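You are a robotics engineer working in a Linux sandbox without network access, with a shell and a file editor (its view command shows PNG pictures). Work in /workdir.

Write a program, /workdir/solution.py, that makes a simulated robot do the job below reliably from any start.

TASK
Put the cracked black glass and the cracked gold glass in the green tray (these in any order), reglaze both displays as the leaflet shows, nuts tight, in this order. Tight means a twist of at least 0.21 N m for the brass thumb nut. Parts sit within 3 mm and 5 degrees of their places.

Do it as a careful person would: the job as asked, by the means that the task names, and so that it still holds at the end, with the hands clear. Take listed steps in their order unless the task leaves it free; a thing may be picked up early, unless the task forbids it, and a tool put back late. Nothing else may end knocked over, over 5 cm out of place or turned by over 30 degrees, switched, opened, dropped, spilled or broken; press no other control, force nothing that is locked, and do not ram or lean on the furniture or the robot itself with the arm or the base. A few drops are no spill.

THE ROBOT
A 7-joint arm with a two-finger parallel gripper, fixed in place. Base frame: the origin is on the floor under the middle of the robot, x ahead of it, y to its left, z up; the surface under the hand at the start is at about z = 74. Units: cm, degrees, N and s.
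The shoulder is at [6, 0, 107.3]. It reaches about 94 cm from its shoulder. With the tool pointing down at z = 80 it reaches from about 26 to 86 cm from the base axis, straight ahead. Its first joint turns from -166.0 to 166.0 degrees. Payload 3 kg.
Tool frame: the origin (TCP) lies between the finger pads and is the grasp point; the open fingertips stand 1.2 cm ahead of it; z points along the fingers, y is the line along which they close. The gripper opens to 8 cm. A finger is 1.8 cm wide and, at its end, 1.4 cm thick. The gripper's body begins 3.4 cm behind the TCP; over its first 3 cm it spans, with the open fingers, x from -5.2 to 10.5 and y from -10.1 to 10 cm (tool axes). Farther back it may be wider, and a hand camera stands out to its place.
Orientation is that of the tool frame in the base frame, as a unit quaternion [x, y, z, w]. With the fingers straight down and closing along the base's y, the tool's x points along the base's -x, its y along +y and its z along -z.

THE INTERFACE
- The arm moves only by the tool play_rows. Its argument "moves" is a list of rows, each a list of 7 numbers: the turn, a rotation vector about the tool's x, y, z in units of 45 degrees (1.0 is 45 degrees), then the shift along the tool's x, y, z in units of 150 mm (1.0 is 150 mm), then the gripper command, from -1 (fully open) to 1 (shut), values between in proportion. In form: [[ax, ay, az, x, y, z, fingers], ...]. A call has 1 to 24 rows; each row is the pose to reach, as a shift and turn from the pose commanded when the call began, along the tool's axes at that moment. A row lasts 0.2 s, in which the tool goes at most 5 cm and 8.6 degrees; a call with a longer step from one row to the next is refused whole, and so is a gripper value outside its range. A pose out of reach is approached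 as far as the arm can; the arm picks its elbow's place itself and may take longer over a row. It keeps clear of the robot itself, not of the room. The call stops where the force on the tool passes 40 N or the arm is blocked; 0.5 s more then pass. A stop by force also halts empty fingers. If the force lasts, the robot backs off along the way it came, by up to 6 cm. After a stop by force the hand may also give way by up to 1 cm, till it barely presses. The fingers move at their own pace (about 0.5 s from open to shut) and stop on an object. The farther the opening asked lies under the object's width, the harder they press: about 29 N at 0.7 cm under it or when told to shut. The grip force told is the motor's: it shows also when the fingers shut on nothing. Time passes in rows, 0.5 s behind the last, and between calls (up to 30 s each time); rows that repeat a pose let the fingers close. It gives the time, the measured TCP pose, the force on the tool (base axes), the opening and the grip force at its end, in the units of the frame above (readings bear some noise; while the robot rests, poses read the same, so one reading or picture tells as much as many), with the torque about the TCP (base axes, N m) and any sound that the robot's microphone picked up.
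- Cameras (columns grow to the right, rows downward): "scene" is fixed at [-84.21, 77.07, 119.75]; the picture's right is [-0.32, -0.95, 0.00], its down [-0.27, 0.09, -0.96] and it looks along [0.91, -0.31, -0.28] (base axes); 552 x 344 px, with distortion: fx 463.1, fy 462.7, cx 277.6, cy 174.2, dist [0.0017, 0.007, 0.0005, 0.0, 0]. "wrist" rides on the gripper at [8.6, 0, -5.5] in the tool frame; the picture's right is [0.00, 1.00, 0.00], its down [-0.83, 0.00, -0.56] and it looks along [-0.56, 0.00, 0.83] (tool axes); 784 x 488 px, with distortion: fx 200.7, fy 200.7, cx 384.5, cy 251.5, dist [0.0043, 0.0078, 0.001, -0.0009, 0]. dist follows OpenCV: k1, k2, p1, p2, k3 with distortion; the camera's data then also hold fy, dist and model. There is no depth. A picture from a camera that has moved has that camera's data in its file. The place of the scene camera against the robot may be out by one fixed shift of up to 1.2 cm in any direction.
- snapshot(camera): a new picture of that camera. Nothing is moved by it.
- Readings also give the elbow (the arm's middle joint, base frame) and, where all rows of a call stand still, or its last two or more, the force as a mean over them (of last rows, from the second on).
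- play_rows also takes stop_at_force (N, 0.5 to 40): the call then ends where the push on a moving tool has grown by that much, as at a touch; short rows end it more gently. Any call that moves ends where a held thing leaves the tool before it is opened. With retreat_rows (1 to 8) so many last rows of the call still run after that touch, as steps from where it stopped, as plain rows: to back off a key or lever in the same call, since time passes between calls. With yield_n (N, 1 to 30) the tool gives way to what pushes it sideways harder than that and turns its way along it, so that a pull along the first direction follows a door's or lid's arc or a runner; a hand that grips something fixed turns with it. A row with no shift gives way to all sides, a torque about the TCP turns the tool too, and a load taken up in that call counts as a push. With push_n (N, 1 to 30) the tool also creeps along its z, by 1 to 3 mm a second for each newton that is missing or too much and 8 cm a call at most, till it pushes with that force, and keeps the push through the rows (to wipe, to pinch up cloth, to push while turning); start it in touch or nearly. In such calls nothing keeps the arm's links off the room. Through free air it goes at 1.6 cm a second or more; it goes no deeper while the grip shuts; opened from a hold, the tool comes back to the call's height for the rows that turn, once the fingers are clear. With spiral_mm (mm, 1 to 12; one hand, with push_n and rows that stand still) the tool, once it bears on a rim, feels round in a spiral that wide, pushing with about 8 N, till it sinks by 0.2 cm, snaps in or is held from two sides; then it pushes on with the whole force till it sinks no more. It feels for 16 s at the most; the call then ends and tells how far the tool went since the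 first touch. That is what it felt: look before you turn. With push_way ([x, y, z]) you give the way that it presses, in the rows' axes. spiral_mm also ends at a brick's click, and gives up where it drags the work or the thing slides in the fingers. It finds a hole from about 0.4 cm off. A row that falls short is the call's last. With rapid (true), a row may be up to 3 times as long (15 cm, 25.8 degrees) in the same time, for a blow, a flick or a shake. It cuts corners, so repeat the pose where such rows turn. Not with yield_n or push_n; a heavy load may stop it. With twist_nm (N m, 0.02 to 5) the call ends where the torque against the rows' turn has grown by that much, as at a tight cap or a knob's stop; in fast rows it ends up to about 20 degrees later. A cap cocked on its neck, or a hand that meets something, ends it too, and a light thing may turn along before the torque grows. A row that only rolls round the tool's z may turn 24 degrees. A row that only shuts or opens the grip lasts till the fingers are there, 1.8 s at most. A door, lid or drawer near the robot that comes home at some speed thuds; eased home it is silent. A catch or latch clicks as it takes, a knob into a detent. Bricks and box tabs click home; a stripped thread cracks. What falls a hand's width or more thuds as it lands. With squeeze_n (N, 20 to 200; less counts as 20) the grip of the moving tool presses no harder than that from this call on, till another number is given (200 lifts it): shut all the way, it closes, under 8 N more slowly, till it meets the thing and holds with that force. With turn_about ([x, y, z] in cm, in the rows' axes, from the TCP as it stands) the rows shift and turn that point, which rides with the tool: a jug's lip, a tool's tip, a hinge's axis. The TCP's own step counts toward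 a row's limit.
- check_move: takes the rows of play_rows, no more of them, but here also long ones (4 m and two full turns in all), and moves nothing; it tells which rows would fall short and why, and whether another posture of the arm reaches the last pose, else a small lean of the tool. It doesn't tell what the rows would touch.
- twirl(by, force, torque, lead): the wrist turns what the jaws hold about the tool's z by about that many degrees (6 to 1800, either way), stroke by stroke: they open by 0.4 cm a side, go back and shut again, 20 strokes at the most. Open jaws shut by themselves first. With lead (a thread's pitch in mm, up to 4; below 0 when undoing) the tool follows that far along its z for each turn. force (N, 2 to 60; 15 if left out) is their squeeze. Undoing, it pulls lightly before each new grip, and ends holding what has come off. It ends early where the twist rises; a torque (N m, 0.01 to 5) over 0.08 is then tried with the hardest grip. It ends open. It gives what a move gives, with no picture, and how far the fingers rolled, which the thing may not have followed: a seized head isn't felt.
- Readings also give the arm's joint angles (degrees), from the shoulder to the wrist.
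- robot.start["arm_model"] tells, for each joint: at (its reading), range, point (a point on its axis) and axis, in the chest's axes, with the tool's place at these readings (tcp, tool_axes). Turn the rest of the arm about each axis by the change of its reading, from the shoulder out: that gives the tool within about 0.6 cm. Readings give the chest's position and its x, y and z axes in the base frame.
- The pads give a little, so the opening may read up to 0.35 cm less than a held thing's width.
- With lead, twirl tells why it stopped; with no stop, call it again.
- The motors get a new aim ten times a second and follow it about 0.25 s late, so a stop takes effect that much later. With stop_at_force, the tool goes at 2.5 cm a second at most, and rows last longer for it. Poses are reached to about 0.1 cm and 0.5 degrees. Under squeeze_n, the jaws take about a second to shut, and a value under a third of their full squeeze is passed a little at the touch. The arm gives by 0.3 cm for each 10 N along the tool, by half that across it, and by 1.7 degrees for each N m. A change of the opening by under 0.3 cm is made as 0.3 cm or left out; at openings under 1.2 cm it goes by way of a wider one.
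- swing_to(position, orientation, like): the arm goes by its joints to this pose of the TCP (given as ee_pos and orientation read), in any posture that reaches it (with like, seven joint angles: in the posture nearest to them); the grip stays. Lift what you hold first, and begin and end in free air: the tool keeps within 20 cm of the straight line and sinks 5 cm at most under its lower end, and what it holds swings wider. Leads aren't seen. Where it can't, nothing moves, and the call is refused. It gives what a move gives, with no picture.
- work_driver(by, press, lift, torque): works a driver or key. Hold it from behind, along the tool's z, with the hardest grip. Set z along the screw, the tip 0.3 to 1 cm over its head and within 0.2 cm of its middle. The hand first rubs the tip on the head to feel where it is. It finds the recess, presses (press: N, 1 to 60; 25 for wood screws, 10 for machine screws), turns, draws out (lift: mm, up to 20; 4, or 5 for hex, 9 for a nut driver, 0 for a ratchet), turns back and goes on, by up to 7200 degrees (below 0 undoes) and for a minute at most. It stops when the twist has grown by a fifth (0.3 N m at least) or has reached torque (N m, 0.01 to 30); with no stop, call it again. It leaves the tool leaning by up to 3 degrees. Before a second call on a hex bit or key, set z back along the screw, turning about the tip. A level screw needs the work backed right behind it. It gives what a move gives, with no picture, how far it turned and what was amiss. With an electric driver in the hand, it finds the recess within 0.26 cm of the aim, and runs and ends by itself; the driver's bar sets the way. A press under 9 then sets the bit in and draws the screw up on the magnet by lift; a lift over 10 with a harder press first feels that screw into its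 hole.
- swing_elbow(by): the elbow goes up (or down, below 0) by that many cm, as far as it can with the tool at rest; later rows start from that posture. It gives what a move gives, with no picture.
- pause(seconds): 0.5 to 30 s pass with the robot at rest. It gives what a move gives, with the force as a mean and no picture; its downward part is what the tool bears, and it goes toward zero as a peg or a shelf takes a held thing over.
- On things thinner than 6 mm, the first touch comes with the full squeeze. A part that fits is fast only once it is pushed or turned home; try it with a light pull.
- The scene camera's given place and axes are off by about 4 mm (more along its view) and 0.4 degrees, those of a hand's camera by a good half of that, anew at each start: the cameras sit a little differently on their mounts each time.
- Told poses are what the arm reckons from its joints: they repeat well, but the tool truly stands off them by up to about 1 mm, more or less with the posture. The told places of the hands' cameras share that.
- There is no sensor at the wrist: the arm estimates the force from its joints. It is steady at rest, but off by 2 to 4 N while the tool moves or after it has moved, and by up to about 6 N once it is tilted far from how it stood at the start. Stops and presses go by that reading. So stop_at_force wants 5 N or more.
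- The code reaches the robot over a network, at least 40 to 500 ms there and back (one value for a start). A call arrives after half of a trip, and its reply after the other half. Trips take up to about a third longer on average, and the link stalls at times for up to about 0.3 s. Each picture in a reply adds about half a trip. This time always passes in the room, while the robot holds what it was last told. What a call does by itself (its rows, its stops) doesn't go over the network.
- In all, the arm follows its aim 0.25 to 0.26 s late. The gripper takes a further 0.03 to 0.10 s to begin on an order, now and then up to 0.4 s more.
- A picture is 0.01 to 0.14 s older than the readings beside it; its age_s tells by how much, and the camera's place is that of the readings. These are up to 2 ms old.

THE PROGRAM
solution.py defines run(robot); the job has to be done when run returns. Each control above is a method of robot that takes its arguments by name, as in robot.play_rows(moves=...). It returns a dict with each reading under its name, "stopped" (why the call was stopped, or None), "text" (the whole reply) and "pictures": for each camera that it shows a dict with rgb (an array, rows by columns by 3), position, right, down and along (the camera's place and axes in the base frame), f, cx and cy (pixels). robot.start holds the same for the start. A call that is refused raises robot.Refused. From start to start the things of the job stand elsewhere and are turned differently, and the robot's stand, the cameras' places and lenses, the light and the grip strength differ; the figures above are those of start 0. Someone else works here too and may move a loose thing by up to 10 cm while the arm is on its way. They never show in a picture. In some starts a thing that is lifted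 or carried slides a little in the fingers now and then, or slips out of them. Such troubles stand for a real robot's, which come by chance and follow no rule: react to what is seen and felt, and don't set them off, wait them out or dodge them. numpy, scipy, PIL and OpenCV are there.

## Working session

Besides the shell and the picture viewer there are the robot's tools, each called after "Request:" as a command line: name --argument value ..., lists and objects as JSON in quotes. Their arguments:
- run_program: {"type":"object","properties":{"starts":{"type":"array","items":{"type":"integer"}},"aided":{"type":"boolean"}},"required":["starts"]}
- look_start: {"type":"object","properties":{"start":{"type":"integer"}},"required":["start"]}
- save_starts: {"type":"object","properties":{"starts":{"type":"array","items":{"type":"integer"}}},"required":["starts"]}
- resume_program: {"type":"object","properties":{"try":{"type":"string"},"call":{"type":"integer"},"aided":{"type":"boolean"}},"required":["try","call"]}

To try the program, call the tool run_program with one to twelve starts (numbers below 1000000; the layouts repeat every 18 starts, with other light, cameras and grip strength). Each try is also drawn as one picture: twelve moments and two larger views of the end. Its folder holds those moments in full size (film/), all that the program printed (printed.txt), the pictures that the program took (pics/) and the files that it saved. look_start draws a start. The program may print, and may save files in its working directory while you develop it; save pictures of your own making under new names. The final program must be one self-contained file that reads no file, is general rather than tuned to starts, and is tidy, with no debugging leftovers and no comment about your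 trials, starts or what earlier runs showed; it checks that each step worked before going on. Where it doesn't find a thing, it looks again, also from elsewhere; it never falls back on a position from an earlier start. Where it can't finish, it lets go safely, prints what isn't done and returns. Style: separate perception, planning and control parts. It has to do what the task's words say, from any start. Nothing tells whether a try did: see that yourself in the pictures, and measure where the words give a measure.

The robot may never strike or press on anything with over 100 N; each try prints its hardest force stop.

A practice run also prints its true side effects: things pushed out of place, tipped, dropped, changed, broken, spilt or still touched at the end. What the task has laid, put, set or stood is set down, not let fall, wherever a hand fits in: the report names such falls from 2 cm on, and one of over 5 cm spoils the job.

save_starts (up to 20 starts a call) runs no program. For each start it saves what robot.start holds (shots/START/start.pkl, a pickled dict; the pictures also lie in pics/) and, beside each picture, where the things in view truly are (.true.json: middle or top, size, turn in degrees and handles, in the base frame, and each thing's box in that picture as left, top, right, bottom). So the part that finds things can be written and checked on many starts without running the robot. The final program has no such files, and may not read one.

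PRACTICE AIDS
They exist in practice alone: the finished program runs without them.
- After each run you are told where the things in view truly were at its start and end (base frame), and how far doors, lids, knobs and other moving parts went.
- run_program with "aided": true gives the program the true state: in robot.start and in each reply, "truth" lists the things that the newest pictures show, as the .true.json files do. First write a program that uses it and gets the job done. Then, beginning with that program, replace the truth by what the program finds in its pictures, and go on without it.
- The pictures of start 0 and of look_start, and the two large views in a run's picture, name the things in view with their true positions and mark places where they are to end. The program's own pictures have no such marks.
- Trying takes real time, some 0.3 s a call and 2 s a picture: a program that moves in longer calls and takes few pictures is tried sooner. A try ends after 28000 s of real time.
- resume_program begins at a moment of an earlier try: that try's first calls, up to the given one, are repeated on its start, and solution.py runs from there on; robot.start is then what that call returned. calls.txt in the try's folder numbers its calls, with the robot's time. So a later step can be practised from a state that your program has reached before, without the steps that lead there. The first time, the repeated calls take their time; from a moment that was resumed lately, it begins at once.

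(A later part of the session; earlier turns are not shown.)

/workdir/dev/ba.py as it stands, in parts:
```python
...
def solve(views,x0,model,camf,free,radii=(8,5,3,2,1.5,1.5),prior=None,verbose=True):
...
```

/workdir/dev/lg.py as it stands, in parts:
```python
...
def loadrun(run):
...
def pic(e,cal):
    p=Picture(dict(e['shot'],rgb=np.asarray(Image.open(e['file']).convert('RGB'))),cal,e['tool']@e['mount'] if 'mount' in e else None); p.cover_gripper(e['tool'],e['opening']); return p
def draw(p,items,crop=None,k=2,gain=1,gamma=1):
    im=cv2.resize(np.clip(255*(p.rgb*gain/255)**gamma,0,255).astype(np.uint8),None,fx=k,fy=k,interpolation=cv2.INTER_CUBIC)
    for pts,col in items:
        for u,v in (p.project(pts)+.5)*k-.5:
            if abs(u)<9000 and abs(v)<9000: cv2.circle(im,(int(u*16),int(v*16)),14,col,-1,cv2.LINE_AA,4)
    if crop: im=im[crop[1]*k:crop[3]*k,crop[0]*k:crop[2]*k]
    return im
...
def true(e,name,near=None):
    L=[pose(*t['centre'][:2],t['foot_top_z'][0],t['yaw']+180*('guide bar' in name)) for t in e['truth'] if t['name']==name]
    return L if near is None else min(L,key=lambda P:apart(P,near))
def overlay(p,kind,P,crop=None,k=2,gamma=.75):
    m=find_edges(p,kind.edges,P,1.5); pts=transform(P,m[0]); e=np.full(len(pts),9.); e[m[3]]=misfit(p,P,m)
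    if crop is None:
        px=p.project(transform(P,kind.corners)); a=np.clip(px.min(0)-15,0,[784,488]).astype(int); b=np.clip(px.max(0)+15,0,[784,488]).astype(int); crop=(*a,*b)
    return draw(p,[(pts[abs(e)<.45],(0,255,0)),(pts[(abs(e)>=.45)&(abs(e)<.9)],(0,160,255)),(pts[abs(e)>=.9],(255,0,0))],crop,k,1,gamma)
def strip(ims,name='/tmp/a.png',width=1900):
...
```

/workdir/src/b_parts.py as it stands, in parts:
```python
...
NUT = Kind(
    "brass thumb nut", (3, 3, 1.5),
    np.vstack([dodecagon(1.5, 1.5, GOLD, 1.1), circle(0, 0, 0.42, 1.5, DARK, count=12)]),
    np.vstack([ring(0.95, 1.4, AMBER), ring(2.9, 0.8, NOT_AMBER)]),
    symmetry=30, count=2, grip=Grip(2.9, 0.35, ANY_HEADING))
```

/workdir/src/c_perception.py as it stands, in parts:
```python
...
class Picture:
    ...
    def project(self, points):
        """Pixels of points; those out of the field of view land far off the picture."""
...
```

View /workdir/start0/pics/000_scene.png

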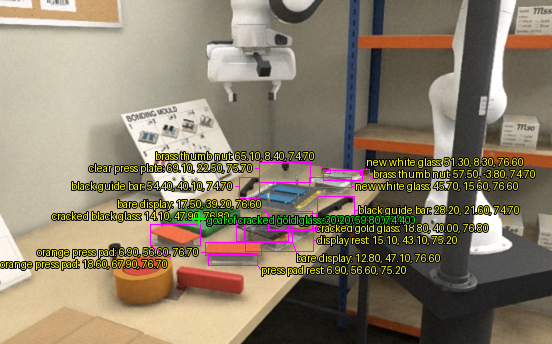

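```bash
cd /workdir && ls runs runs/016_start1 | head -70; cat runs/016_start1/trace.txt | cut -c1-170 | head -330
```

```text
runs:
002_start9
003_start9
004_start9
005_start9
006_start14
006_start7
006_start9
007_start18
007_start19
007_start20
007_start21
007_start22
007_start9
008_start9
009_start9
010_start9
011_start9
012_start9
013_start9
014_start9
015_start3
016_start0
016_start1
016_start3
017_start3
018_start3
019_start3
020_start3
021_start3
022_start3
023_start0
024_start0
025_start0
026_start3

runs/016_start1:
calls.txt
film
film.png
log.pkl
pics
printed.txt
solution.py
trace.txt
start
mould [39.19 47.77 76.02] -44.99 cal [ 0.06  0.01 -0.37  0.09 -0.14  0.26  1.12  0.02  0.27  0.  ]
stock tray glass glass pad pad glass bar bar nut nut plate glass leaflets (-1.00 25.00 -2.00 y-1.5 t0.0,0.0) (-85.00 25.50 -2.00 y-0.0 t0.0,0.0)
cracked gold glass at (-21.93 -10.04 0.64 y0.0 t-0.0,0.0) t=48.8 #28
  #31 refresh      (-21.93 -10.16 0.71 y0.2 t-0.0,0.0) m0.70 moved 0.15/0.1 err[ 0.09 -0.01]
  grasp h90 [0. 2.] lean 0 open 7.2
  #37 pick         (-21.93 -10.26 0.77 y0.1 t0.0,0.1) m0.67 moved 0.11/0.1 err[ 0.02 -0.08]
  #41 measure_hold (-20.58 7.79 4.93 y91.7 t-0.2,-0.4) m0.67 moved 0.11/0.4 err[ 0.04 -0.06]
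  #42 refresh      (-20.49 5.84 -1.89 y92.0 t-0.1,0.2) m0.65 moved 0.28/0.1 err[ 0.12 -0.11]
  put_back holding=True
  LOOK_FOR cracked gold glass #47
   found (-21.89 -9.93 0.68 y0.5 t-0.0,-0.0)
  #54 refresh      (-21.90 -10.10 0.74 y0.5 t0.0,-0.0) m0.99 moved 0.18/0.1 err[-0.05 -0.08]
  grasp h90 [0. 2.] lean 0 open 7.2
  #60 pick         (-21.91 -10.12 0.77 y0.4 t0.1,0.0) m0.91 moved 0.04/0.1 err[-0.07 -0.09]
  #64 measure_hold (-20.44 7.45 4.93 y92.1 t-0.3,-0.6) m0.63 moved 0.11/0.8 err[ 0.09 -0.01]
  #65 refresh      (-20.46 5.83 -1.91 y92.0 t-0.1,0.2) m0.66 moved 0.04/0.1 err[ 0.13 -0.14]
  #67 measure_hold (-20.58 7.56 -0.53 y92.1 t0.1,0.8) m0.85 moved 0.03/0.7 err[ 0.07 -0.03]
  #72 measure_hold (-20.57 7.56 -1.08 y92.1 t-0.3,0.7) m0.85 moved 0.01/0.2 err[-0.02 -0.04]
  #75 check        (-20.55 7.57 -1.56 y92.1 t0.2,0.2) m0.82 moved 0.10/0.7 err[ 0.01 -0.04]
cracked black glass at (-31.12 -10.11 0.62 y0.1 t-0.0,-0.1) t=128.8 #75
  #78 refresh      (-31.13 -10.26 0.73 y0.2 t0.0,-0.1) m0.96 moved 0.18/0.1 err[ 0.01 -0.07]
  grasp h90 [0. 2.] lean 0 open 7.2
  #84 pick         (-31.13 -10.24 0.75 y0.1 t-0.2,0.3) m0.89 moved 0.03/0.4 err[ 0.03 -0.05]
  #88 measure_hold (-20.36 4.15 4.90 y91.9 t-0.2,0.4) m0.71 moved 0.04/0.1 err[0.02 0.01]
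  #89 refresh      (-20.47 5.82 -1.89 y92.0 t-0.1,0.2) m0.60 moved 0.02/0.0 err[ 0.12 -0.14]
  #91 measure_hold (-20.44 4.21 -0.72 y92.4 t-1.2,0.3) m0.57 moved 0.07/1.3 err[0.11 0.  ]
  #96 measure_hold (-20.39 4.19 -0.86 y91.8 t-0.0,0.3) m0.58 moved 0.02/0.3 err[ 0.03 -0.05]
  #99 check        (-20.22 4.25 -1.50 y92.1 t-0.8,-1.7) m0.70 moved 0.18/2.1 err[ 0.19 -0.13]
  LOOK_FOR bare display #99
   found (-21.91 -11.70 0.44 y0.0 t-0.1,0.0)
  LOOK_FOR bare display #103
   found (-31.13 -11.75 0.49 y0.1 t-0.1,0.0)
bare display at (-21.91 -11.70 0.44 y0.0 t-0.1,0.0) t=177.7 #107
  #110 refresh      (-21.92 -11.75 0.48 y0.1 t-0.1,0.0) m0.69 moved 0.06/0.1 err[ 0.08 -0.04]
  grasp h90 [0. 2.] lean 0 open 6.8
  #116 pick         (-21.94 -11.77 0.55 y0.1 t-0.4,-0.8) m0.67 moved 0.08/0.8 err[ 0.04 -0.04]
  #120 measure_hold (4.17 -0.03 4.77 y-0.2 t4.3,-0.4) m0.76 moved 0.15/4.3 err[0.01 0.  ]
  #122 measure_hold (4.24 0.01 1.06 y-0.1 t0.0,0.2) m0.97 moved 0.00/0.1 err[-0.01 -0.02]
  #127 measure_hold (4.15 -0.00 0.66 y-0.1 t-0.3,0.2) m0.95 moved 0.01/0.3 err[ 0.02 -0.06]
  #130 check        (4.13 -0.02 0.60 y-0.1 t-0.2,0.1) m0.89 moved 0.04/0.1 err[-0.01  0.04]
bare display at (-31.13 -11.75 0.49 y0.1 t-0.1,0.0) t=210.8 #130
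  #133 refresh      (-31.13 -11.78 0.49 y0.1 t-0.1,-0.0) m0.70 moved 0.03/0.1 err[0.04 0.05]
  grasp h90 [0. 2.] lean 0 open 6.8
  #138 pick         (-31.12 -11.78 0.56 y0.1 t-0.2,-0.1) m0.82 moved 0.07/0.2 err[0.04 0.04]
  #142 measure_hold (-4.25 -0.03 4.66 y-0.3 t3.1,0.0) m0.76 moved 0.10/3.3 err[ 0.06 -0.04]
  #144 measure_hold (-4.21 0.05 1.07 y0.3 t0.2,0.1) m0.84 moved 0.00/0.1 err[ 0.05 -0.01]
  #149 measure_hold (-4.14 0.02 0.67 y0.0 t-0.2,0.7) m0.82 moved 0.01/0.2 err[0.07 0.02]
  #152 check        (-4.16 0.03 0.60 y0.0 t-0.3,0.4) m0.79 moved 0.03/0.3 err[0.07 0.04]
black guide bar at (-1.89 -17.22 -2.08 y-2.3 t0.0,-0.0) t=242.0 #152
  #155 refresh      (-1.89 -17.38 -2.02 y-2.2 t-0.0,-0.0) m0.86 moved 0.17/0.1 err[-0.04  0.02]
  grasp h180 [ 0. -0.] lean 0 open 3.8
  #161 pick         (-1.90 -17.36 -1.97 y-2.3 t-0.4,-0.1) m0.81 moved 0.05/0.4 err[-0.03  0.04]
  #165 measure_hold (0.02 -6.37 4.91 y-0.1 t-0.6,-0.3) m0.74 moved 0.10/1.0 err[-0.   -0.04]
  #167 measure_hold (-0.14 -6.40 1.47 y0.4 t0.1,0.2) m0.70 moved 0.05/0.4 err[-0.04  0.04]
  #172 measure_hold (-0.02 -6.34 0.06 y0.1 t0.4,-0.0) m0.50 moved 0.02/0.2 err[-0.01  0.  ]
  #175 check        (0.03 -6.35 -0.04 y0.1 t0.0,0.1) m0.71 moved 0.07/0.4 err[ 0.02 -0.04]
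black guide bar at (2.24 16.52 -2.07 y-17.6 t-0.0,-0.0) t=277.4 #175
  #178 refresh      (2.21 16.42 -2.04 y-17.5 t-0.0,0.0) m0.78 moved 0.11/0.0 err[-0.05 -0.07]
  grasp h180 [ 0. -0.] lean 0 open 3.8
  #184 pick         (2.21 16.45 -2.00 y-17.4 t0.3,0.0) m0.74 moved 0.04/0.3 err[-0.02 -0.06]
  #189 measure_hold (-0.10 6.42 5.03 y-179.7 t0.3,-0.5) m0.75 moved 0.10/0.4 err[-0.04 -0.02]
  #191 measure_hold (0.01 6.43 1.49 y179.8 t0.0,0.1) m0.72 moved 0.01/0.1 err[-0.06  0.02]
  #196 measure_hold (-0.05 6.41 -0.00 y179.8 t-0.7,-0.3) m0.69 moved 0.02/0.6 err[-0.02  0.04]
  #199 check        (-0.01 6.44 0.06 y179.9 t-0.6,1.0) m0.62 moved 0.07/1.4 err[-0.07 -0.07]
new white glass at (18.61 -6.66 0.41 y-1.4 t-0.0,0.0) t=316.7 #199
  #202 refresh      (18.62 -6.70 0.49 y-1.4 t0.0,0.0) m1.00 moved 0.09/0.1 err[ 0.02 -0.03]
  grasp h90 [-0. -2.] lean 0 open 7.2
  #208 pick         (18.63 -6.72 0.51 y-1.3 t-0.1,0.1) m0.99 moved 0.04/0.2 err[ 0.   -0.05]
  #212 measure_hold (4.28 0.10 4.80 y0.5 t-2.1,0.4) m0.88 moved 0.12/2.4 err[-0.02 -0.08]
  #214 measure_hold (4.28 0.01 1.82 y-0.1 t-0.1,-0.3) m1.00 moved 0.01/0.0 err[ 0.02 -0.04]
  #218 STOP lower<place<transfer: stopped in row 5: the force on the tool changed by as much as was asked; the commanded pose now lies on the ro F=[-0.9, -0.3, 1.3] w=5.6
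  #219 measure_hold (4.24 0.11 1.17 y-0.1 t2.8,-0.0) m0.84 moved 0.10/2.5 err[ 0.06 -0.05]
  #222 measure_hold (4.17 0.02 1.90 y0.5 t0.2,-0.4) m1.00 moved 0.03/0.1 err[-0.05 -0.06]
  #227 measure_hold (4.16 0.13 1.18 y0.3 t2.9,0.0) m0.85 moved 0.10/2.5 err[ 0.02 -0.08]
  #230 measure_hold (4.23 -0.05 1.85 y0.2 t-0.2,0.1) m0.97 moved 0.03/0.2 err[-0.06 -0.05]
  #235 measure_hold (4.24 0.28 1.17 y0.1 t2.7,0.2) m0.87 moved 0.14/2.1 err[ 0.08 -0.03]
  #238 measure_hold (4.16 0.03 1.84 y0.1 t0.1,-0.2) m0.98 moved 0.10/0.2 err[ 0.05 -0.05]
  #243 measure_hold (4.13 0.26 1.18 y0.1 t2.5,-0.3) m0.82 moved 0.13/2.1 err[0.09 0.03]
  #246 measure_hold (4.27 0.04 1.84 y-0.1 t0.7,0.7) m0.98 moved 0.10/0.6 err[ 0.03 -0.01]
  #250 STOP lower<place<transfer: stopped in row 6: the force on the tool changed by as much as was asked; the commanded pose now lies on the ro F=[-1.3, 1.2, -0.3] w=5.6
  #251 measure_hold (4.19 0.27 1.18 y-0.0 t2.7,0.3) m0.99 moved 0.09/2.2 err[0.04 0.  ]
  #254 measure_hold (4.25 -0.04 1.80 y0.1 t0.1,0.2) m1.00 moved 0.04/0.1 err[-0.04 -0.06]
  #259 measure_hold (4.22 -0.10 0.86 y0.1 t-0.2,0.3) m0.74 moved 0.01/0.1 err[-0.   -0.08]
  #262 check        (4.24 0.03 0.81 y-0.1 t-0.7,0.2) m0.87 moved 0.14/0.5 err[ 0.1 -0. ]
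new white glass at (27.82 -6.91 0.40 y-1.4 t-0.0,0.1) t=398.7 #262
  #265 refresh      (27.79 -6.98 0.49 y-1.4 t-0.0,0.1) m1.00 moved 0.12/0.0 err[-0.1  -0.01]
  grasp h90 [0. 2.] lean 0 open 7.2
  #271 pick         (27.82 -6.98 0.53 y-1.3 t-0.1,0.1) m0.93 moved 0.05/0.2 err[-0.08 -0.03]
  #275 measure_hold (-4.14 0.10 4.92 y0.2 t0.1,0.0) m0.92 moved 0.06/0.2 err[ 0.03 -0.03]
  #277 measure_hold (-4.13 0.04 1.77 y0.3 t0.2,0.1) m0.97 moved 0.00/0.1 err[-0.01 -0.08]
  #281 STOP lower<place<transfer: stopped in row 5: the force on the tool changed by as much as was asked; the commanded pose now lies on the ro F=[-0.9, 1.3, 0.0] w=5.67
  #282 measure_hold (-4.16 0.11 1.31 y0.3 t3.0,0.2) m0.99 moved 0.06/2.4 err[ 0.02 -0.11]
  #285 measure_hold (-4.21 -0.04 1.83 y0.3 t0.2,0.3) m0.98 moved 0.01/0.1 err[-0.02 -0.08]
  #290 measure_hold (-4.21 0.05 0.89 y0.3 t-0.0,0.2) m0.98 moved 0.01/0.1 err[-0.06 -0.11]
  #293 check        (-4.22 0.05 0.85 y0.4 t0.1,0.0) m0.98 moved 0.07/0.2 err[-0.06 -0.01]
orange press pad at (-39.63 11.35 0.41 y9.5 t-0.1,-0.0) t=441.0 #293
  #297 refresh      (-39.64 11.23 0.43 y9.6 t-0.1,-0.0) m1.00 moved 0.12/0.2 err[-0.01  0.04]
  grasp h-90 [ 0.   -2.37] lean 18 open 7.0
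  #303 pick         (-39.66 11.23 0.47 y9.6 t-0.2,-0.2) m1.00 moved 0.05/0.2 err[-0.02  0.05]
  #308 measure_hold (4.28 0.18 4.88 y-179.7 t-4.4,0.3) m1.00 moved 0.21/4.7 err[ 0.03 -0.03]
  #310 measure_hold (4.21 0.12 1.81 y180.0 t-0.7,-0.1) m1.00 moved 0.02/0.3 err[ 0.05 -0.02]
  #315 measure_hold (4.17 0.09 1.21 y-179.6 t-0.2,-0.1) m1.00 moved 0.00/0.1 err[-0.   -0.02]
  #318 check        (4.18 0.06 1.02 y-179.4 t-0.9,-0.2) m1.00 moved 0.04/0.7 err[-0.01 -0.04]
orange press pad at (-41.63 -12.88 0.43 y174.3 t0.0,0.0) t=482.4 #318
  #321 refresh      (-41.65 -12.98 0.47 y174.2 t-0.0,0.0) m1.00 moved 0.11/0.1 err[-0.04 -0.06]
  grasp h-90 [ 0. -2.] lean 0 open 7.0
  #327 pick         (-41.64 -12.99 0.47 y174.2 t0.1,-0.2) m1.00 moved 0.02/0.2 err[-0.04 -0.08]
  #331 measure_hold (-4.27 0.03 4.94 y-179.8 t0.3,-0.4) m1.00 moved 0.02/0.4 err[-0.01 -0.09]
  #333 measure_hold (-4.19 0.05 1.75 y-179.8 t-0.1,0.1) m1.00 moved 0.01/0.2 err[-0.04 -0.03]
  #337 measure_hold (-4.18 0.07 1.16 y-179.9 t-0.1,0.1) m1.00 moved 0.02/0.0 err[-0.02 -0.02]
  #340 check        (-4.17 0.07 1.03 y-179.8 t-0.3,-0.3) m1.00 moved 0.05/0.4 err[-0.01 -0.03]
clear press plate at (28.01 11.70 -2.18 y20.0 t0.0,0.1) t=515.6 #340
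  #343 refresh      (28.01 11.48 -1.98 y19.8 t0.1,-0.1) m0.76 moved 0.30/0.3 err[ 0.02 -0.01]
  grasp h0 [-0.  0.] lean 0 open 4.2
  #349 pick         (28.16 11.55 -2.00 y20.0 t0.2,0.2) m0.52 moved 0.16/0.4 err[ 0.16 -0.07]
  #354 measure_hold (-0.11 0.21 4.82 y179.5 t-0.5,0.3) m0.48 moved 0.09/0.4 err[-0.04 -0.  ]
  #356 measure_hold (-0.08 -0.03 3.98 y-179.7 t-0.2,-0.1) m0.52 moved 0.06/0.0 err[-0.1   0.11]
  #360 STOP lower<place<transfer: stopped in row 9: the force on the tool changed by as much as was asked; the commanded pose now lies on the ro F=[-1.3, 0.5, -1.3] w=2.7
  #361 measure_hold (-0.24 -0.08 2.17 y179.9 t1.2,0.3) m0.60 moved 0.28/0.9 err[-0.34  0.19]
  #364 measure_hold (0.30 0.02 4.14 y-179.7 t-0.7,-0.6) m0.56 moved 0.31/0.7 err[-0.09  0.08]
  #368 measure_hold (-0.02 0.03 3.98 y179.8 t0.1,-0.0) m0.53 moved 0.02/0.1 err[-0.11  0.01]
  #373 measure_hold (0.49 -0.06 1.81 y179.8 t-1.2,0.3) m0.66 moved 0.61/1.4 err[ 0.29 -0.31]
  #376 measure_hold (-0.72 -0.20 3.74 y-179.4 t-2.0,0.1) m0.64 moved 0.76/1.7 err[-0.36 -0.06]
  #380 measure_hold (0.09 0.17 3.93 y-179.7 t2.5,-0.0) m0.52 moved 0.24/2.5 err[-0.23  0.03]
  #384 measure_hold (0.02 0.03 3.97 y179.8 t0.5,0.2) m0.55 moved 0.04/0.4 err[-0.08  0.08]
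  #389 measure_hold (0.45 -0.05 1.82 y179.9 t-1.0,0.3) m0.61 moved 0.66/0.7 err[ 0.27 -0.38]
  #392 measure_hold (-0.51 0.16 3.71 y-180.0 t0.9,0.2) m0.62 moved 0.61/0.9 err[-0.07  0.05]
  #396 measure_hold (0.17 0.01 4.01 y-180.0 t0.1,0.4) m0.59 moved 0.00/0.0 err[-0.08  0.06]
  #400 STOP lower<place<transfer: stopped in row 9: the force on the tool changed by as much as was asked; the commanded pose now lies on the ro F=[-1.0, 2.2, -1.0] w=2.7
  #401 measure_hold (-0.19 0.04 1.93 y-180.0 t0.2,0.3) m0.52 moved 0.44/0.2 err[-0.22  0.23]
  #404 measure_hold (0.21 -0.08 4.43 y179.5 t-0.2,-0.2) m0.58 moved 0.45/0.2 err[-0.02  0.07]
  #408 measure_hold (0.01 -0.02 4.03 y-180.0 t0.2,0.1) m0.62 moved 0.01/0.0 err[-0.02  0.05]
  #412 STOP lower<place<transfer: stopped in row 9: the force on the tool changed by as much as was asked; the commanded pose now lies on the ro F=[-0.4, 0.2, -2.0] w=2.7
  #413 measure_hold (-0.26 -0.15 2.17 y-179.9 t0.7,0.2) m0.57 moved 0.30/0.5 err[-0.3   0.16]
  #416 measure_hold (0.20 0.15 4.14 y179.5 t-0.1,-0.2) m0.58 moved 0.29/0.4 err[-0.07  0.03]
  #420 measure_hold (0.03 0.05 4.03 y180.0 t-0.1,-0.2) m0.60 moved 0.00/0.0 err[-0.06  0.09]
  #424 STOP lower<place<transfer: stopped in row 10: the force on the tool changed by as much as was asked; the commanded pose now lies on the r F=[-1.4, 0.7, -2.0] w=2.7
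  #425 measure_hold (-0.19 0.03 1.91 y-179.9 t0.1,0.4) m0.50 moved 0.44/0.5 err[-0.23  0.13]
  #428 measure_hold (0.16 -0.05 4.41 y179.9 t-0.1,-0.5) m0.68 moved 0.45/0.3 err[-0.04  0.02]
  #432 measure_hold (-0.09 -0.07 4.01 y180.0 t0.0,0.2) m0.64 moved 0.02/0.1 err[-0.13  0.08]
  #436 STOP lower<place<transfer: stopped in row 9: the force on the tool changed by as much as was asked; the commanded pose now lies on the ro F=[-0.8, 0.3, -2.8] w=2.7
  #437 measure_hold (-0.24 -0.20 2.18 y179.9 t0.4,0.2) m0.68 moved 0.27/0.1 err[-0.32  0.1 ]
  #440 measure_hold (0.31 0.18 4.08 y179.9 t-0.3,-0.1) m0.66 moved 0.28/0.1 err[-0.07  0.08]
  #444 measure_hold (0.04 0.11 4.00 y179.9 t0.2,0.1) m0.67 moved 0.01/0.1 err[-0.11  0.02]
  #448 STOP lower<place<transfer: stopped in row 4: the force on the tool changed by as much as was asked; the commanded pose now lies on the ro F=[-0.8, 1.5, -2.9] w=2.7
  #449 measure_hold (0.08 0.08 3.71 y180.0 t0.4,0.1) m0.70 moved 0.00/0.0 err[-0.1   0.07]
  #452 measure_hold (-0.12 -0.01 4.01 y180.0 t-0.2,-0.3) m0.55 moved 0.04/0.2 err[-0.1   0.05]
  #456 STOP lower<place<transfer: stopped in row 6: the force on the tool changed by as much as was asked; the commanded pose now lies on the ro F=[-1.7, 2.0, -1.9] w=2.7
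  #457 measure_hold (-0.53 -0.04 3.13 y-179.7 t-1.5,3.5) m0.47 moved 0.35/3.7 err[-0.52  0.22]
  #460 measure_hold (0.48 -0.00 3.99 y179.8 t0.5,0.3) m0.59 moved 0.40/0.5 err[-0.27  0.03]
  #464 measure_hold (0.01 -0.03 4.04 y179.9 t0.6,-0.0) m0.51 moved 0.06/0.6 err[-0.22  0.05]
  #468 STOP lower<place<transfer: stopped in row 4: the force on the tool changed by as much as was asked; the commanded pose now lies on the ro F=[0.2, 0.1, -2.8] w=2.78
  #469 measure_hold (0.07 -0.08 3.68 y-179.7 t-0.3,0.2) m0.50 moved 0.06/0.5 err[-0.22  0.07]
  put_back holding=True
  LOOK_FOR clear press plate #476
   found (28.02 11.48 -2.06 y19.5 t-0.1,-0.1)
  #483 refresh      (28.03 11.37 -2.00 y19.3 t-0.0,-0.0) m0.75 moved 0.13/0.2 err[-0.06 -0.  ]
  grasp h0 [-0.  0.] lean 0 open 4.2
  #489 pick         (28.14 11.41 -1.99 y19.5 t0.1,0.1) m0.43 moved 0.12/0.3 err[ 0.05 -0.05]
  #494 measure_hold (0.13 0.02 5.01 y176.9 t-1.6,-3.3) m0.50 moved 0.28/4.7 err[ 0.09 -0.11]
  #496 measure_hold (-0.20 0.01 3.86 y-177.4 t1.7,0.8) m0.65 moved 0.30/3.3 err[ 0.05 -0.08]
  #500 measure_hold (0.02 -0.02 3.96 y179.9 t0.4,-0.3) m0.68 moved 0.01/0.1 err[-0.01 -0.06]
  #505 measure_hold (0.46 -0.13 1.88 y179.9 t-1.9,0.3) m0.61 moved 0.58/1.7 err[ 0.22 -0.44]
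  #508 measure_hold (-0.42 0.20 3.72 y179.8 t1.6,0.1) m0.62 moved 0.57/1.5 err[ 0.03 -0.09]
  #512 measure_hold (0.00 -0.00 3.99 y179.7 t0.2,0.0) m0.65 moved 0.01/0.2 err[-0.01 -0.03]
  #517 measure_hold (0.46 -0.08 1.85 y179.9 t-1.0,0.3) m0.60 moved 0.60/1.2 err[ 0.35 -0.4 ]
  #520 measure_hold (-0.56 -0.02 3.73 y-179.9 t0.3,0.0) m0.61 moved 0.56/0.3 err[-0.03 -0.04]
  #524 measure_hold (-0.04 -0.04 4.00 y-179.9 t0.6,0.2) m0.68 moved 0.04/0.6 err[ 0.03 -0.13]
  #528 STOP lower<place<transfer: stopped in row 9: the force on the tool changed by as much as was asked; the commanded pose now lies on the ro F=[-1.7, 0.1, -1.6] w=2.7
  #529 measure_hold (-0.07 0.02 2.34 y-179.8 t-0.2,0.2) m0.59 moved 0.02/0.1 err[ 0.05 -0.06]
  #532 measure_hold (0.03 0.01 3.98 y-179.9 t0.8,-0.1) m0.68 moved 0.04/0.3 err[ 0.01 -0.04]
  #537 measure_hold (0.45 -0.11 1.86 y179.9 t-1.3,0.2) m0.58 moved 0.57/1.4 err[ 0.23 -0.42]
  #540 measure_hold (-0.08 0.07 3.19 y179.5 t1.3,0.0) m0.67 moved 0.95/1.4 err[-0.02 -0.02]
  #544 measure_hold (0.10 -0.08 4.01 y179.8 t-0.9,1.7) m0.64 moved 0.14/2.0 err[-0.   -0.15]
  #549 measure_hold (0.43 -0.07 1.86 y-179.9 t-1.4,0.4) m0.62 moved 0.50/1.5 err[ 0.24 -0.38]
  #552 measure_hold (-0.55 0.10 3.74 y180.0 t1.5,0.0) m0.56 moved 0.59/1.7 err[-0.13  0.03]
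  #556 measure_hold (0.14 0.04 4.04 y179.9 t-0.6,-0.1) m0.69 moved 0.13/0.4 err[ 0.01 -0.1 ]
  #560 STOP lower<place<transfer: stopped in row 9: the force on the tool changed by as much as was asked; the commanded pose now lies on the ro F=[-1.9, 0.1, -2.2] w=2.7
  #561 measure_hold (-0.31 -0.00 2.22 y-179.9 t0.3,2.5) m0.54 moved 0.33/2.4 err[-0.24  0.09]
  #564 measure_hold (0.26 0.04 4.15 y179.8 t0.3,0.0) m0.65 moved 0.28/0.6 err[-0.11  0.02]
  #568 measure_hold (-0.08 -0.00 3.97 y179.9 t-0.3,0.1) m0.66 moved 0.01/0.1 err[-0.08  0.03]
  #573 measure_hold (0.48 -0.09 1.83 y180.0 t-1.6,0.2) m0.67 moved 0.59/1.8 err[ 0.26 -0.33]
  #576 measure_hold (-0.45 0.08 3.71 y-180.0 t1.8,0.3) m0.65 moved 0.58/1.8 err[-0.07 -0.05]
  #580 measure_hold (0.02 0.04 4.06 y179.9 t-0.2,-0.4) m0.68 moved 0.01/0.1 err[-0.07  0.09]
  #584 STOP lower<place<transfer: stopped in row 4: the force on the tool changed by as much as was asked; the commanded pose now lies on the ro F=[-0.7, 1.1, -1.4] w=2.7
  #585 measure_hold (0.10 0.13 3.69 y179.9 t-0.1,0.1) m0.61 moved 0.02/0.5 err[-0.05  0.09]
  #588 measure_hold (-0.07 0.05 3.96 y179.9 t-0.2,0.1) m0.59 moved 0.01/0.1 err[-0.13  0.06]
  #593 measure_hold (0.43 -0.02 1.79 y-180.0 t-0.9,0.3) m0.63 moved 0.59/1.1 err[ 0.18 -0.35]
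  #596 measure_hold (-0.38 0.11 3.72 y179.7 t0.8,0.2) m0.63 moved 0.55/1.0 err[-0.1   0.01]
  #600 measure_hold (-0.02 -0.05 3.99 y179.7 t0.2,-0.3) m0.61 moved 0.02/0.0 err[-0.17  0.05]
  #604 STOP lower<place<transfer: stopped in row 4: the force on the tool changed by as much as was asked; the commanded pose now lies on the ro F=[-3.1, 2.2, -1.5] w=2.7
  #605 measure_hold (-0.01 -0.06 3.08 y179.0 t-0.3,3.9) m0.60 moved 0.69/4.2 err[ 0.03 -0.06]
  put_back holding=True
  #607 STOP travel<put_back<transfer: stopped in row 18: the held thing left the tool; the commanded pose is now the measured one F=[-0.8, -0.5, 0.4] w=2.05
  LOOK_FOR clear press plate #612
   found (19.29 6.30 -0.57 y81.9 t-0.3,7.3)
  #619 refresh      (19.30 6.61 -0.69 y81.4 t1.4,10.3) m0.09 moved 0.33/3.4 err[-2.19 -1.6 ]
  grasp NONE
  put_back holding=False
  LOOK_FOR clear press plate #619
   found (19.78 9.46 -2.02 y82.6 t0.0,0.1)
  #626 refresh      (19.76 9.31 -1.97 y82.5 t-0.0,0.1) m0.55 moved 0.16/0.1 err[ 0.04 -0.01]
  grasp h-60 [-0.  0.] lean 0 open 4.2
  #632 pick         (19.75 9.29 -1.86 y82.5 t0.3,0.9) m0.68 moved 0.12/0.8 err[ 0.03 -0.02]
  #636 measure_hold (-0.01 -0.01 5.12 y179.7 t0.7,0.2) m0.70 moved 0.18/0.8 err[-0.03 -0.02]
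  #638 measure_hold (-0.00 0.05 3.94 y-179.8 t-0.3,0.2) m0.66 moved 0.03/0.2 err[0.02 0.01]
  #642 STOP lower<place<transfer: stopped in row 9: the force on the tool changed by as much as was asked; the commanded pose now lies on the ro F=[-0.5, 0.9, -2.4] w=2.7
  #643 measure_hold (0.02 0.00 2.31 y-179.8 t-0.1,-0.2) m0.60 moved 0.03/0.1 err[ 0.1  -0.04]
  #646 measure_hold (0.00 -0.02 3.95 y179.8 t0.5,0.0) m0.66 moved 0.02/0.2 err[ 0.08 -0.04]
  #651 measure_hold (0.01 0.03 1.47 y-179.7 t0.1,-0.0) m0.68 moved 0.05/0.1 err[ 0.01 -0.01]
  #654 check        (0.02 0.04 1.47 y-179.7 t-0.0,-0.0) m0.69 moved 0.03/0.1 err[ 0.03 -0.02]
brass thumb nut at (37.35 -11.93 -2.04 y5.6 t0.0,0.0) t=1006.0 #654
  #658 refresh      (37.46 -12.00 -2.05 y4.7 t0.0,0.0) m0.94 moved 0.13/0.9 err[-0.  -0.1]
  grasp h-30 [-0.  0.] lean 0 open 4.3
  #664 pick         (37.40 -12.00 -1.99 y3.7 t-0.1,-0.0) m0.81 moved 0.09/1.1 err[-0.05 -0.05]
  #669 measure_hold (9.64 0.10 6.04 y149.1 t-0.2,-0.7) m1.00 moved 0.22/1.2 err[0.07 0.23]
  #671 measure_hold (9.80 0.03 3.98 y149.6 t-0.2,-0.2) m1.00 moved 0.06/0.6 err[0.04 0.27]
  #675 STOP lower<place<transfer: stopped in row 3: the force on the tool changed by as much as was asked; the commanded pose now lies on the ro F=[0.0, 0.6, 0.5] w=2.91
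  #676 measure_hold (9.81 0.06 3.52 y149.2 t-0.0,-0.6) m1.00 moved 0.02/1.1 err[0.07 0.28]
  #679 measure_hold (9.85 -0.04 4.03 y149.0 t0.0,-0.2) m0.95 moved 0.01/0.6 err[0.12 0.28]
  #683 STOP lower<place<transfer: stopped in row 4: the force on the tool changed by as much as was asked; the commanded pose now lies on the ro F=[-1.2, 0.5, 1.5] w=2.91
  #684 measure_hold (9.73 0.08 3.52 y149.0 t-0.2,-0.5) m0.97 moved 0.00/1.0 err[0.02 0.24]
  #687 measure_hold (9.74 0.07 4.04 y149.8 t-0.6,-0.1) m1.00 moved 0.02/0.7 err[0.12 0.24]
  #691 STOP lower<place<transfer: stopped in row 4: the force on the tool changed by as much as was asked; the commanded pose now lies on the ro F=[-1.0, -0.1, 0.7] w=2.9
  #692 measure_hold (9.74 0.07 3.52 y149.2 t0.2,0.2) m1.00 moved 0.01/0.6 err[0.02 0.23]
  #695 measure_hold (9.81 -0.01 4.02 y149.0 t0.4,-0.3) m1.00 moved 0.01/0.7 err[0.12 0.33]
  #699 STOP lower<place<transfer: stopped in row 5: the force on the tool changed by as much as was asked; the commanded pose now lies on the ro F=[-1.1, 1.2, 0.7] w=2.91
  #700 measure_hold (9.84 0.12 3.51 y149.7 t-0.2,0.0) m1.00 moved 0.00/0.3 err[0.03 0.3 ]
  #703 measure_hold (9.74 -0.03 4.03 y149.4 t-0.2,-0.0) m1.00 moved 0.01/0.3 err[0.06 0.27]
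  #707 STOP lower<place<transfer: stopped in row 4: the force on the tool changed by as much as was asked; the commanded pose now lies on the ro F=[-2.3, 1.7, 0.2] w=2.91
  #708 measure_hold (9.76 0.05 3.52 y149.8 t-0.6,-0.4) m1.00 moved 0.02/0.4 err[0.02 0.31]
  #711 measure_hold (9.86 0.06 3.97 y149.5 t0.4,0.1) m1.00 moved 0.01/0.5 err[0.1  0.25]
  #715 STOP lower<place<transfer: stopped in row 3: the force on the tool passed its limit at 40 N (the readings are from after the stop); the c F=[-1.8, 1.5, 0.0] w=2.91
  #716 measure_hold (9.86 0.04 3.54 y149.8 t-0.5,0.1) m1.00 moved 0.02/0.4 err[0.09 0.23]
  #719 measure_hold (9.73 -0.08 4.06 y149.5 t-0.1,-0.1) m0.97 moved 0.02/0.3 err[0.01 0.23]
  #723 STOP lower<place<transfer: stopped in row 4: the force on the tool changed by as much as was asked; the commanded pose now lies on the ro F=[-2.0, 0.4, 1.1] w=2.91
  #724 measure_hold (9.72 -0.02 3.55 y150.0 t0.4,0.1) m0.97 moved 0.01/0.3 err[0.05 0.19]
  #727 measure_hold (9.90 0.04 4.00 y149.9 t-0.1,-0.2) m1.00 moved 0.01/0.1 err[0.02 0.2 ]
  #731 STOP lower<place<transfer: stopped in row 4: the force on the tool changed by as much as was asked; the commanded pose now lies on the ro F=[-0.3, -0.7, 0.8] w=2.9
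  #732 measure_hold (9.92 0.05 3.54 y149.8 t-0.1,-0.2) m1.00 moved 0.00/0.1 err[0.04 0.3 ]
  #735 measure_hold (9.73 0.03 4.02 y149.7 t-0.1,0.2) m1.00 moved 0.01/0.1 err[0.09 0.21]
  #740 measure_hold (9.73 0.18 3.02 y150.1 t-0.4,-1.9) m1.00 moved 0.02/1.8 err[-0.    0.22]
  #741 twirl 600 rolled 600.0 strokes 5 z80.45 q7 26.0 t1155.4 
  #744 check        (9.94 0.09 2.75 y151.4 t-0.2,-0.8) m1.00 moved 0.42/1.7 err[0.08 0.01]
brass thumb nut at (35.09 -18.48 -2.04 y5.1 t-0.0,-0.0) t=1159.0 #744
  #747 refresh      (35.14 -18.52 -2.04 y4.0 t0.0,0.0) m0.97 moved 0.07/1.1 err[-0.06 -0.07]
  grasp h-30 [-0.  0.] lean 0 open 4.3
  #753 pick         (35.27 -18.58 -2.10 y3.8 t-0.4,-0.4) m0.89 moved 0.16/0.6 err[-0.01 -0.21]
  #758 measure_hold (-9.90 0.01 6.22 y149.8 t-0.4,0.1) m0.84 moved 0.27/0.6 err[0.09 0.18]
  #760 measure_hold (-9.91 0.03 3.98 y149.4 t0.4,-0.9) m0.91 moved 0.08/1.2 err[0.09 0.3 ]
  #764 STOP lower<place<transfer: stopped in row 4: the force on the tool changed by as much as was asked; the commanded pose now lies on the ro F=[-1.3, 0.7, 1.6] w=2.89
  #765 measure_hold (-9.75 0.04 3.52 y149.4 t0.3,-0.8) m0.85 moved 0.02/1.1 err[0.12 0.3 ]
  #768 measure_hold (-9.82 0.04 3.99 y149.2 t0.1,-0.3) m0.91 moved 0.02/0.7 err[0.07 0.24]
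  #772 STOP lower<place<transfer: stopped in row 5: the force on the tool changed by as much as was asked; the commanded pose now lies on the ro F=[-1.0, -0.5, 0.9] w=2.8
  #773 measure_hold (-9.87 0.07 3.51 y149.4 t-0.0,-0.7) m0.91 moved 0.01/0.8 err[0.05 0.31]
  #776 measure_hold (-9.84 0.06 4.00 y149.8 t-0.8,0.5) m0.91 moved 0.02/0.8 err[0.07 0.27]
  #780 STOP lower<place<transfer: stopped in row 4: the force on the tool changed by as much as was asked; the commanded pose now lies on the ro F=[-1.4, 0.3, 1.1] w=2.89
  #781 measure_hold (-9.87 0.07 3.52 y150.2 t-0.3,-0.8) m0.88 moved 0.01/0.5 err[0.06 0.3 ]
  #784 measure_hold (-9.74 -0.04 3.99 y150.2 t-0.0,-0.2) m0.91 moved 0.01/0.2 err[0.07 0.33]
  #788 STOP lower<place<transfer: stopped in row 5: the force on the tool changed by as much as was asked; the commanded pose now lies on the ro F=[-0.8, 1.2, 1.7] w=2.89
  #789 measure_hold (-9.75 0.07 3.49 y149.6 t0.5,-0.3) m0.96 moved 0.01/0.9 err[0.04 0.32]
  #792 measure_hold (-9.83 0.01 4.00 y150.3 t-0.5,0.1) m0.91 moved 0.01/0.5 err[0.14 0.33]
  #796 STOP lower<place<transfer: stopped in row 5: the force on the tool changed by as much as was asked; the commanded pose now lies on the ro F=[-1.7, -0.1, 2.0] w=2.8
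  #797 measure_hold (-9.87 -0.04 3.48 y149.3 t0.3,-0.4) m0.91 moved 0.02/0.5 err[0.08 0.32]
  #800 measure_hold (-9.81 0.11 3.99 y150.0 t-0.5,-0.2) m0.96 moved 0.01/0.4 err[0.12 0.28]
  #802 STOP lower<place<transfer: stopped in row 5: the force on the tool changed by as much as was asked; the commanded pose now lies on the ro F=[-2.0, 0.1, 1.4] w=2.89
  #803 measure_hold (-9.76 0.07 3.51 y149.8 t0.6,-0.1) m0.91 moved 0.02/0.5 err[0.04 0.32]
  #806 measure_hold (-9.93 -0.02 4.07 y150.3 t-0.2,0.0) m0.91 moved 0.03/0.6 err[0.05 0.28]
  #810 STOP lower<place<transfer: stopped in row 5: the force on the tool changed by as much as was asked; the commanded pose now lies on the ro F=[-1.5, -0.8, 1.8] w=2.8
  #811 measure_hold (-9.87 -0.02 3.48 y149.9 t0.4,-0.2) m0.91 moved 0.01/0.5 err[0.09 0.34]
  #814 measure_hold (-9.67 0.04 3.99 y150.0 t-0.5,-0.0) m0.91 moved 0.01/0.4 err[0.07 0.34]
  #818 STOP lower<place<transfer: stopped in row 4: the force on the tool changed by as much as was asked; the commanded pose now lies on the ro F=[-2.8, 0.1, 0.5] w=2.89
  #819 measure_hold (-9.79 0.03 3.48 y149.2 t-0.5,-0.1) m0.96 moved 0.01/0.3 err[0.08 0.32]
  #822 measure_hold (-9.84 0.08 3.94 y150.1 t0.0,0.4) m0.91 moved 0.03/0.4 err[0.09 0.29]
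  #827 measure_hold (-9.86 0.17 3.05 y150.2 t0.4,-1.2) m0.91 moved 0.02/1.1 err[0.03 0.27]
  #828 twirl 600 rolled 600.0 strokes 5 z80.41 q7 45.1 t1304.3 
  #831 check        (-9.63 -0.04 2.76 y151.1 t0.4,-0.3) m1.00 moved 0.46/1.3 err[ 0.05 -0.04]
  #838 gap 0.58 (9.82 0.02 2.83 y13.6 t-0.1,0.1)
  #839 twirl 900 rolled 900.0 strokes 6 z80.29 q7 118.7 t1370.7 
  #846 gap 0.38 (9.80 -0.01 2.63 y0.8 t0.1,0.0)
  #847 twirl 807 rolled 807.0 strokes 5 z80.07 q7 47.3 t1430.3 
  #852 gap 0.38 (9.80 -0.01 2.63 y0.8 t0.1,0.0)
  #853 twirl 807 rolled 807.0 strokes 6 z80.2 q7 118.9 t1495.3 
  #858 gap 0.05 (9.79 -0.01 2.30 y10.7 t0.0,-0.0)
  #866 gap 0.51 (-9.81 -0.01 2.76 y10.1 t0.0,-0.1)
  #867 twirl 900 rolled 900.0 strokes 7 z80.07 q7 -26.8 t1578.3 
  #872 gap 0.23 (-9.82 -0.02 2.48 y0.7 t0.0,-0.1)
  #873 twirl 363 rolled 363.0 strokes 4 z80.04 q7 -23.8 t1612.6 
  #878 gap 0.09 (-9.81 -0.01 2.34 y20.8 t0.0,-0.1)
  #883 gap 0.10 (-9.81 -0.01 2.35 y-2.8 t0.0,-0.1)
  #884 twirl 180 rolled 180.0 strokes 3 z80.02 q7 -25.5 t1643.0 
  #890 gap -0.12 (9.78 -0.02 2.13 y2.3 t0.1,-0.1)
  #891 twirl 180 rolled 180.0 strokes 2 z79.8 q7 118.5 t1662.4 
  #901 gap 0.03 (-9.81 -0.01 2.28 y0.7 t0.1,-0.1)
  #902 twirl 180 rolled 180.0 strokes 4 z79.91 q7 -31.2 t1712.7 
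  #909 gap -0.10 (9.78 -0.02 2.15 y0.8 t0.1,-0.1)
  #910 twirl 180 rolled 180.0 strokes 2 z79.82 q7 118.9 t1734.5 
  #920 gap -0.06 (-9.82 -0.02 2.19 y0.6 t0.1,-0.1)
  #921 twirl 180 rolled 180.0 strokes 3 z79.91 q7 -31.0 t1779.8 
  #928 gap -0.10 (9.77 -0.02 2.15 y0.5 t0.1,-0.1)
  #929 twirl 180 rolled 180.0 strokes 2 z79.88 q7 118.6 t1801.4 
  #939 gap -0.05 (-9.81 -0.01 2.20 y15.3 t0.0,-0.0)
  #940 twirl 180 rolled 180.0 strokes 3 z79.88 q7 -31.1 t1845.8 
  #947 gap -0.11 (9.78 -0.02 2.14 y1.7 t0.1,-0.1)
  #948 twirl 180 rolled 180.0 strokes 2 z79.89 q7 118.8 t1866.6 
  #958 gap -0.07 (-9.81 -0.02 2.18 y15.6 t0.0,-0.1)
  #959 twirl 180 rolled 180.0 strokes 3 z79.9 q7 -32.0 t1911.6 
  #966 gap -0.20 (9.78 -0.01 2.05 y0.7 t0.1,-0.1)
  #967 twirl 180 rolled 180.0 strokes 2 z79.76 q7 118.3 t1933.5 
  #977 gap -0.08 (-9.82 -0.02 2.17 y14.2 t0.1,-0.1)
  #978 twirl 180 rolled 180.0 strokes 3 z79.83 q7 -31.9 t1979.0 
  #985 gap -0.17 (9.78 -0.01 2.08 y-1.2 t0.0,-0.0)
  #986 twirl 180 rolled 180.0 strokes 2 z79.82 q7 119.1 t2000.0 
  put_back holding=False
real 2251s cpu 70s pictures 240
```

```bash
cd /workdir && cat > /tmp/n1.py <<'EOF'
exec(open('/workdir/dev/lg.py').read())
M,cal,E=loadrun('016_start1')
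ims=[]
for c in (658,664,671,744,838,985):
    e=[e for e in E if e['call']==c][0]; p=pic(e,cal)
    P=e['fits'][-1][2] if e['fits'] else None
    if P is None:
        P=true(e,'brass thumb nut',e['tool'])
    px=p.project(P[:3,3]+[0,0,.8]).astype(int)
    ims.append(overlay(p,NUT,P,(px[0]-50,px[1]-45,px[0]+50,px[1]+45),5))
    print(c,[ (t['centre'],t['foot_top_z'],t['size']) for t in e['truth'] if 'nut' in t['name']], np.linalg.solve(e['tool'],P)[:3,3])
e=[e for e in E if e['call']==331][0]
e=[e for e in E if e['call']==321][0]; ims.append(draw(pic(e,cal),[],None,1))
e=[e for e in E if e['call']==133][0]; ims.append(draw(pic(e,cal),[],None,1))
strip(ims,width=1600)
EOF
python3 /tmp/n1.py
```

```text
658 [([51.0, 9.9, 74.7], [74.0, 75.5], [3.0, 3.0, 1.5]), ([57.2, 12.9, 74.7], [74.0, 75.5], [3.0, 3.0, 1.5])] [-0.16 -0.04  5.03]
664 [([51.0, 9.9, 74.7], [74.0, 75.5], [3.0, 3.0, 1.5]), ([57.2, 12.9, 74.7], [74.0, 75.5], [3.0, 3.0, 1.5])] [ 0.08 -0.02  1.5 ]
671 [([51.0, 9.9, 74.7], [74.0, 75.5], [3.0, 3.0, 1.5]), ([46.1, 40.6, 80.9], [80.2, 81.7], [3.0, 3.0, 1.5])] [-0.24 -0.01  1.7 ]
744 [([51.0, 9.9, 74.7], [74.0, 75.5], [3.0, 3.0, 1.5]), ([46.2, 40.8, 79.6], [78.9, 80.4], [3.0, 3.0, 1.5])] [-0.15  0.31  5.66]Traceback (most recent call last):
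  File "/tmp/n1.py", line 5, in <module>
    e=[e for e in E if e['call']==c][0]; p=pic(e,cal)
      ~~~~~~~~~~~~~~~~~~~~~~~~~~~~~~^^^
IndexError: list index out of range
```

View /tmp/a.png

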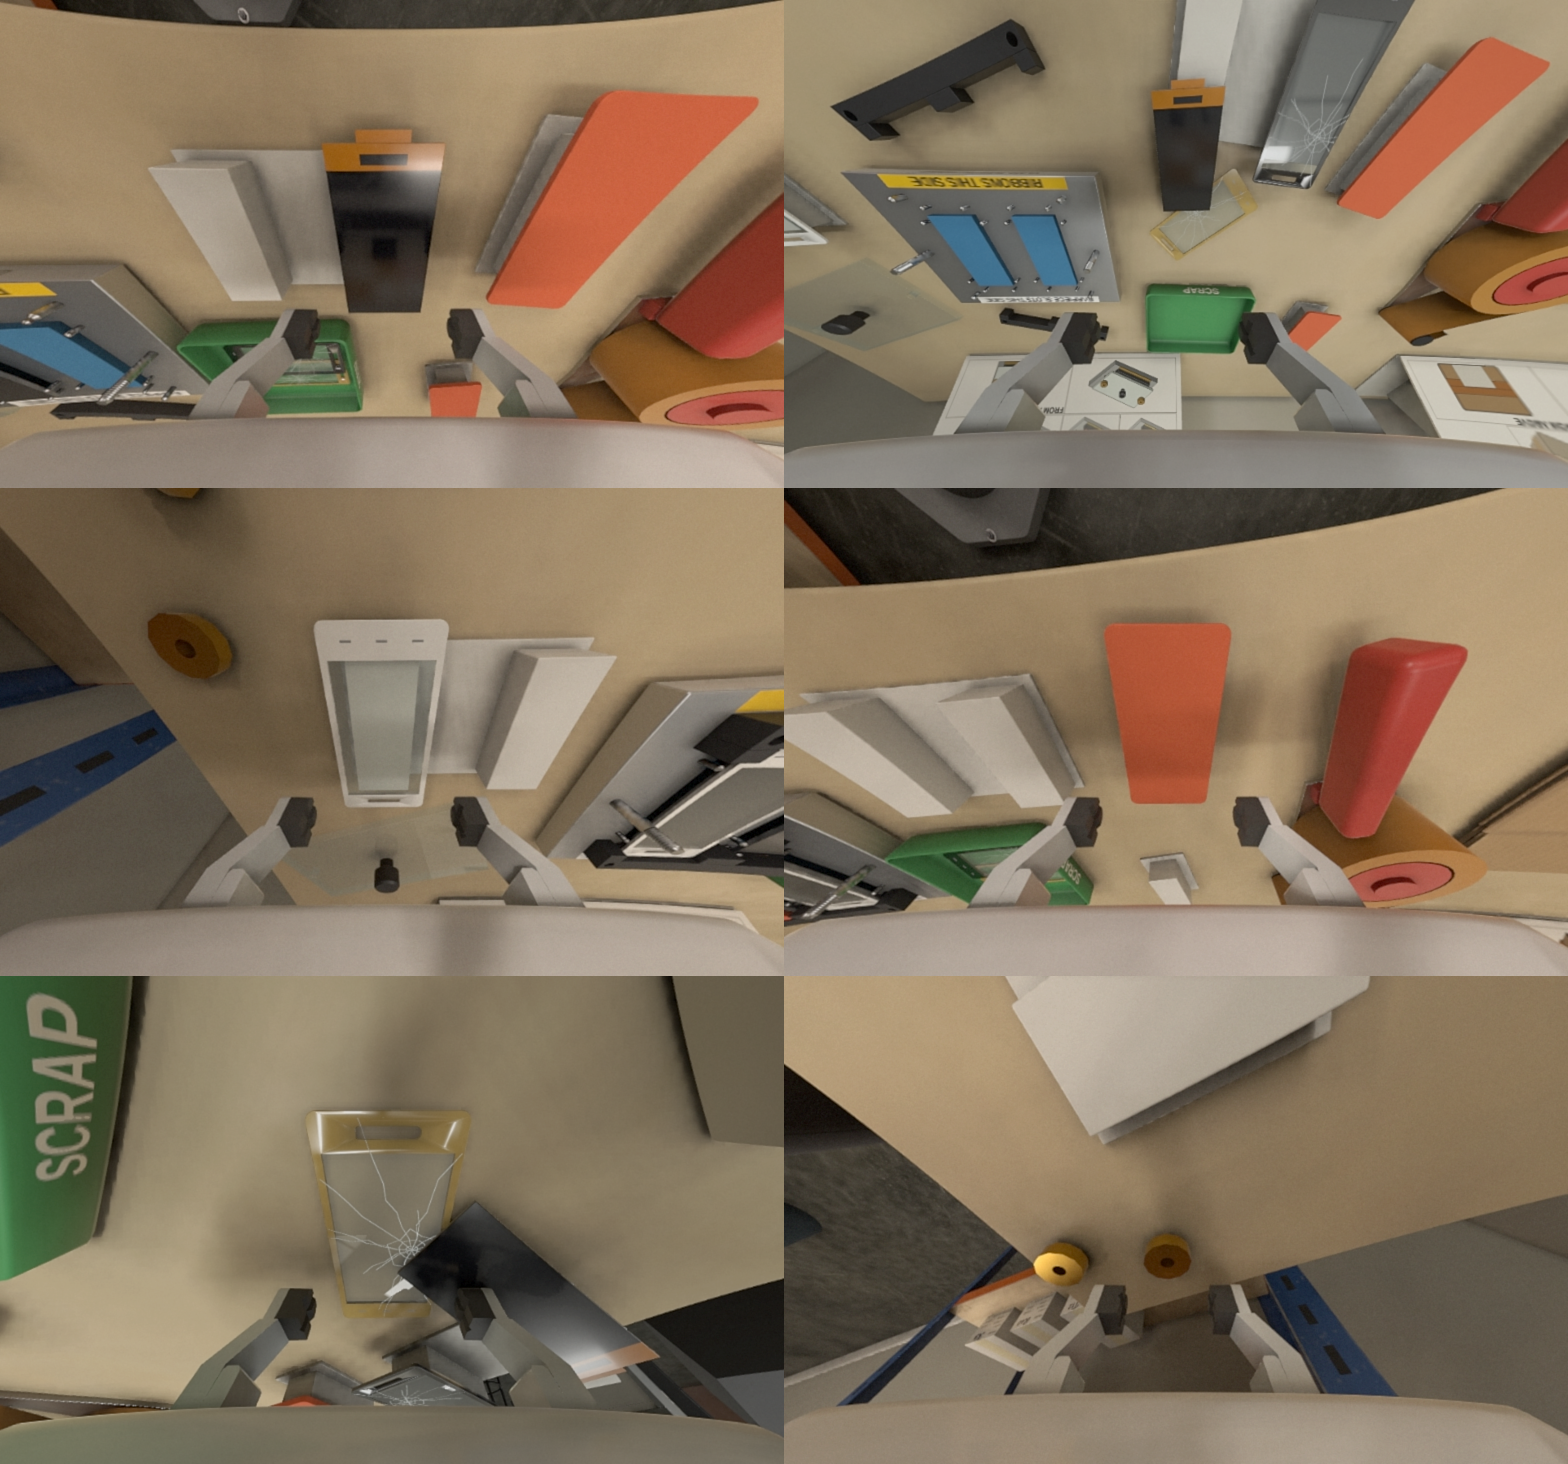

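```bash
cd /workdir && cat > /tmp/n1.py <<'EOF'
exec(open('/workdir/dev/lg.py').read())
M,cal,E=loadrun('016_start1')
ims=[]
for c in (658,664,671,760,744,984):
    e=min(E,key=lambda e:abs(e['call']-c)); p=pic(e,cal)
    P=e['fits'][-1][2] if e['fits'] else true(e,'brass thumb nut',e['tool'])
    px=p.project(P[:3,3]+[0,0,.8]).astype(int)
    ims.append(overlay(p,NUT,P,(px[0]-45,px[1]-40,px[0]+45,px[1]+40),5))
strip(ims,width=1400)
EOF
python3 /tmp/n1.py
```

```text
(no output)
```

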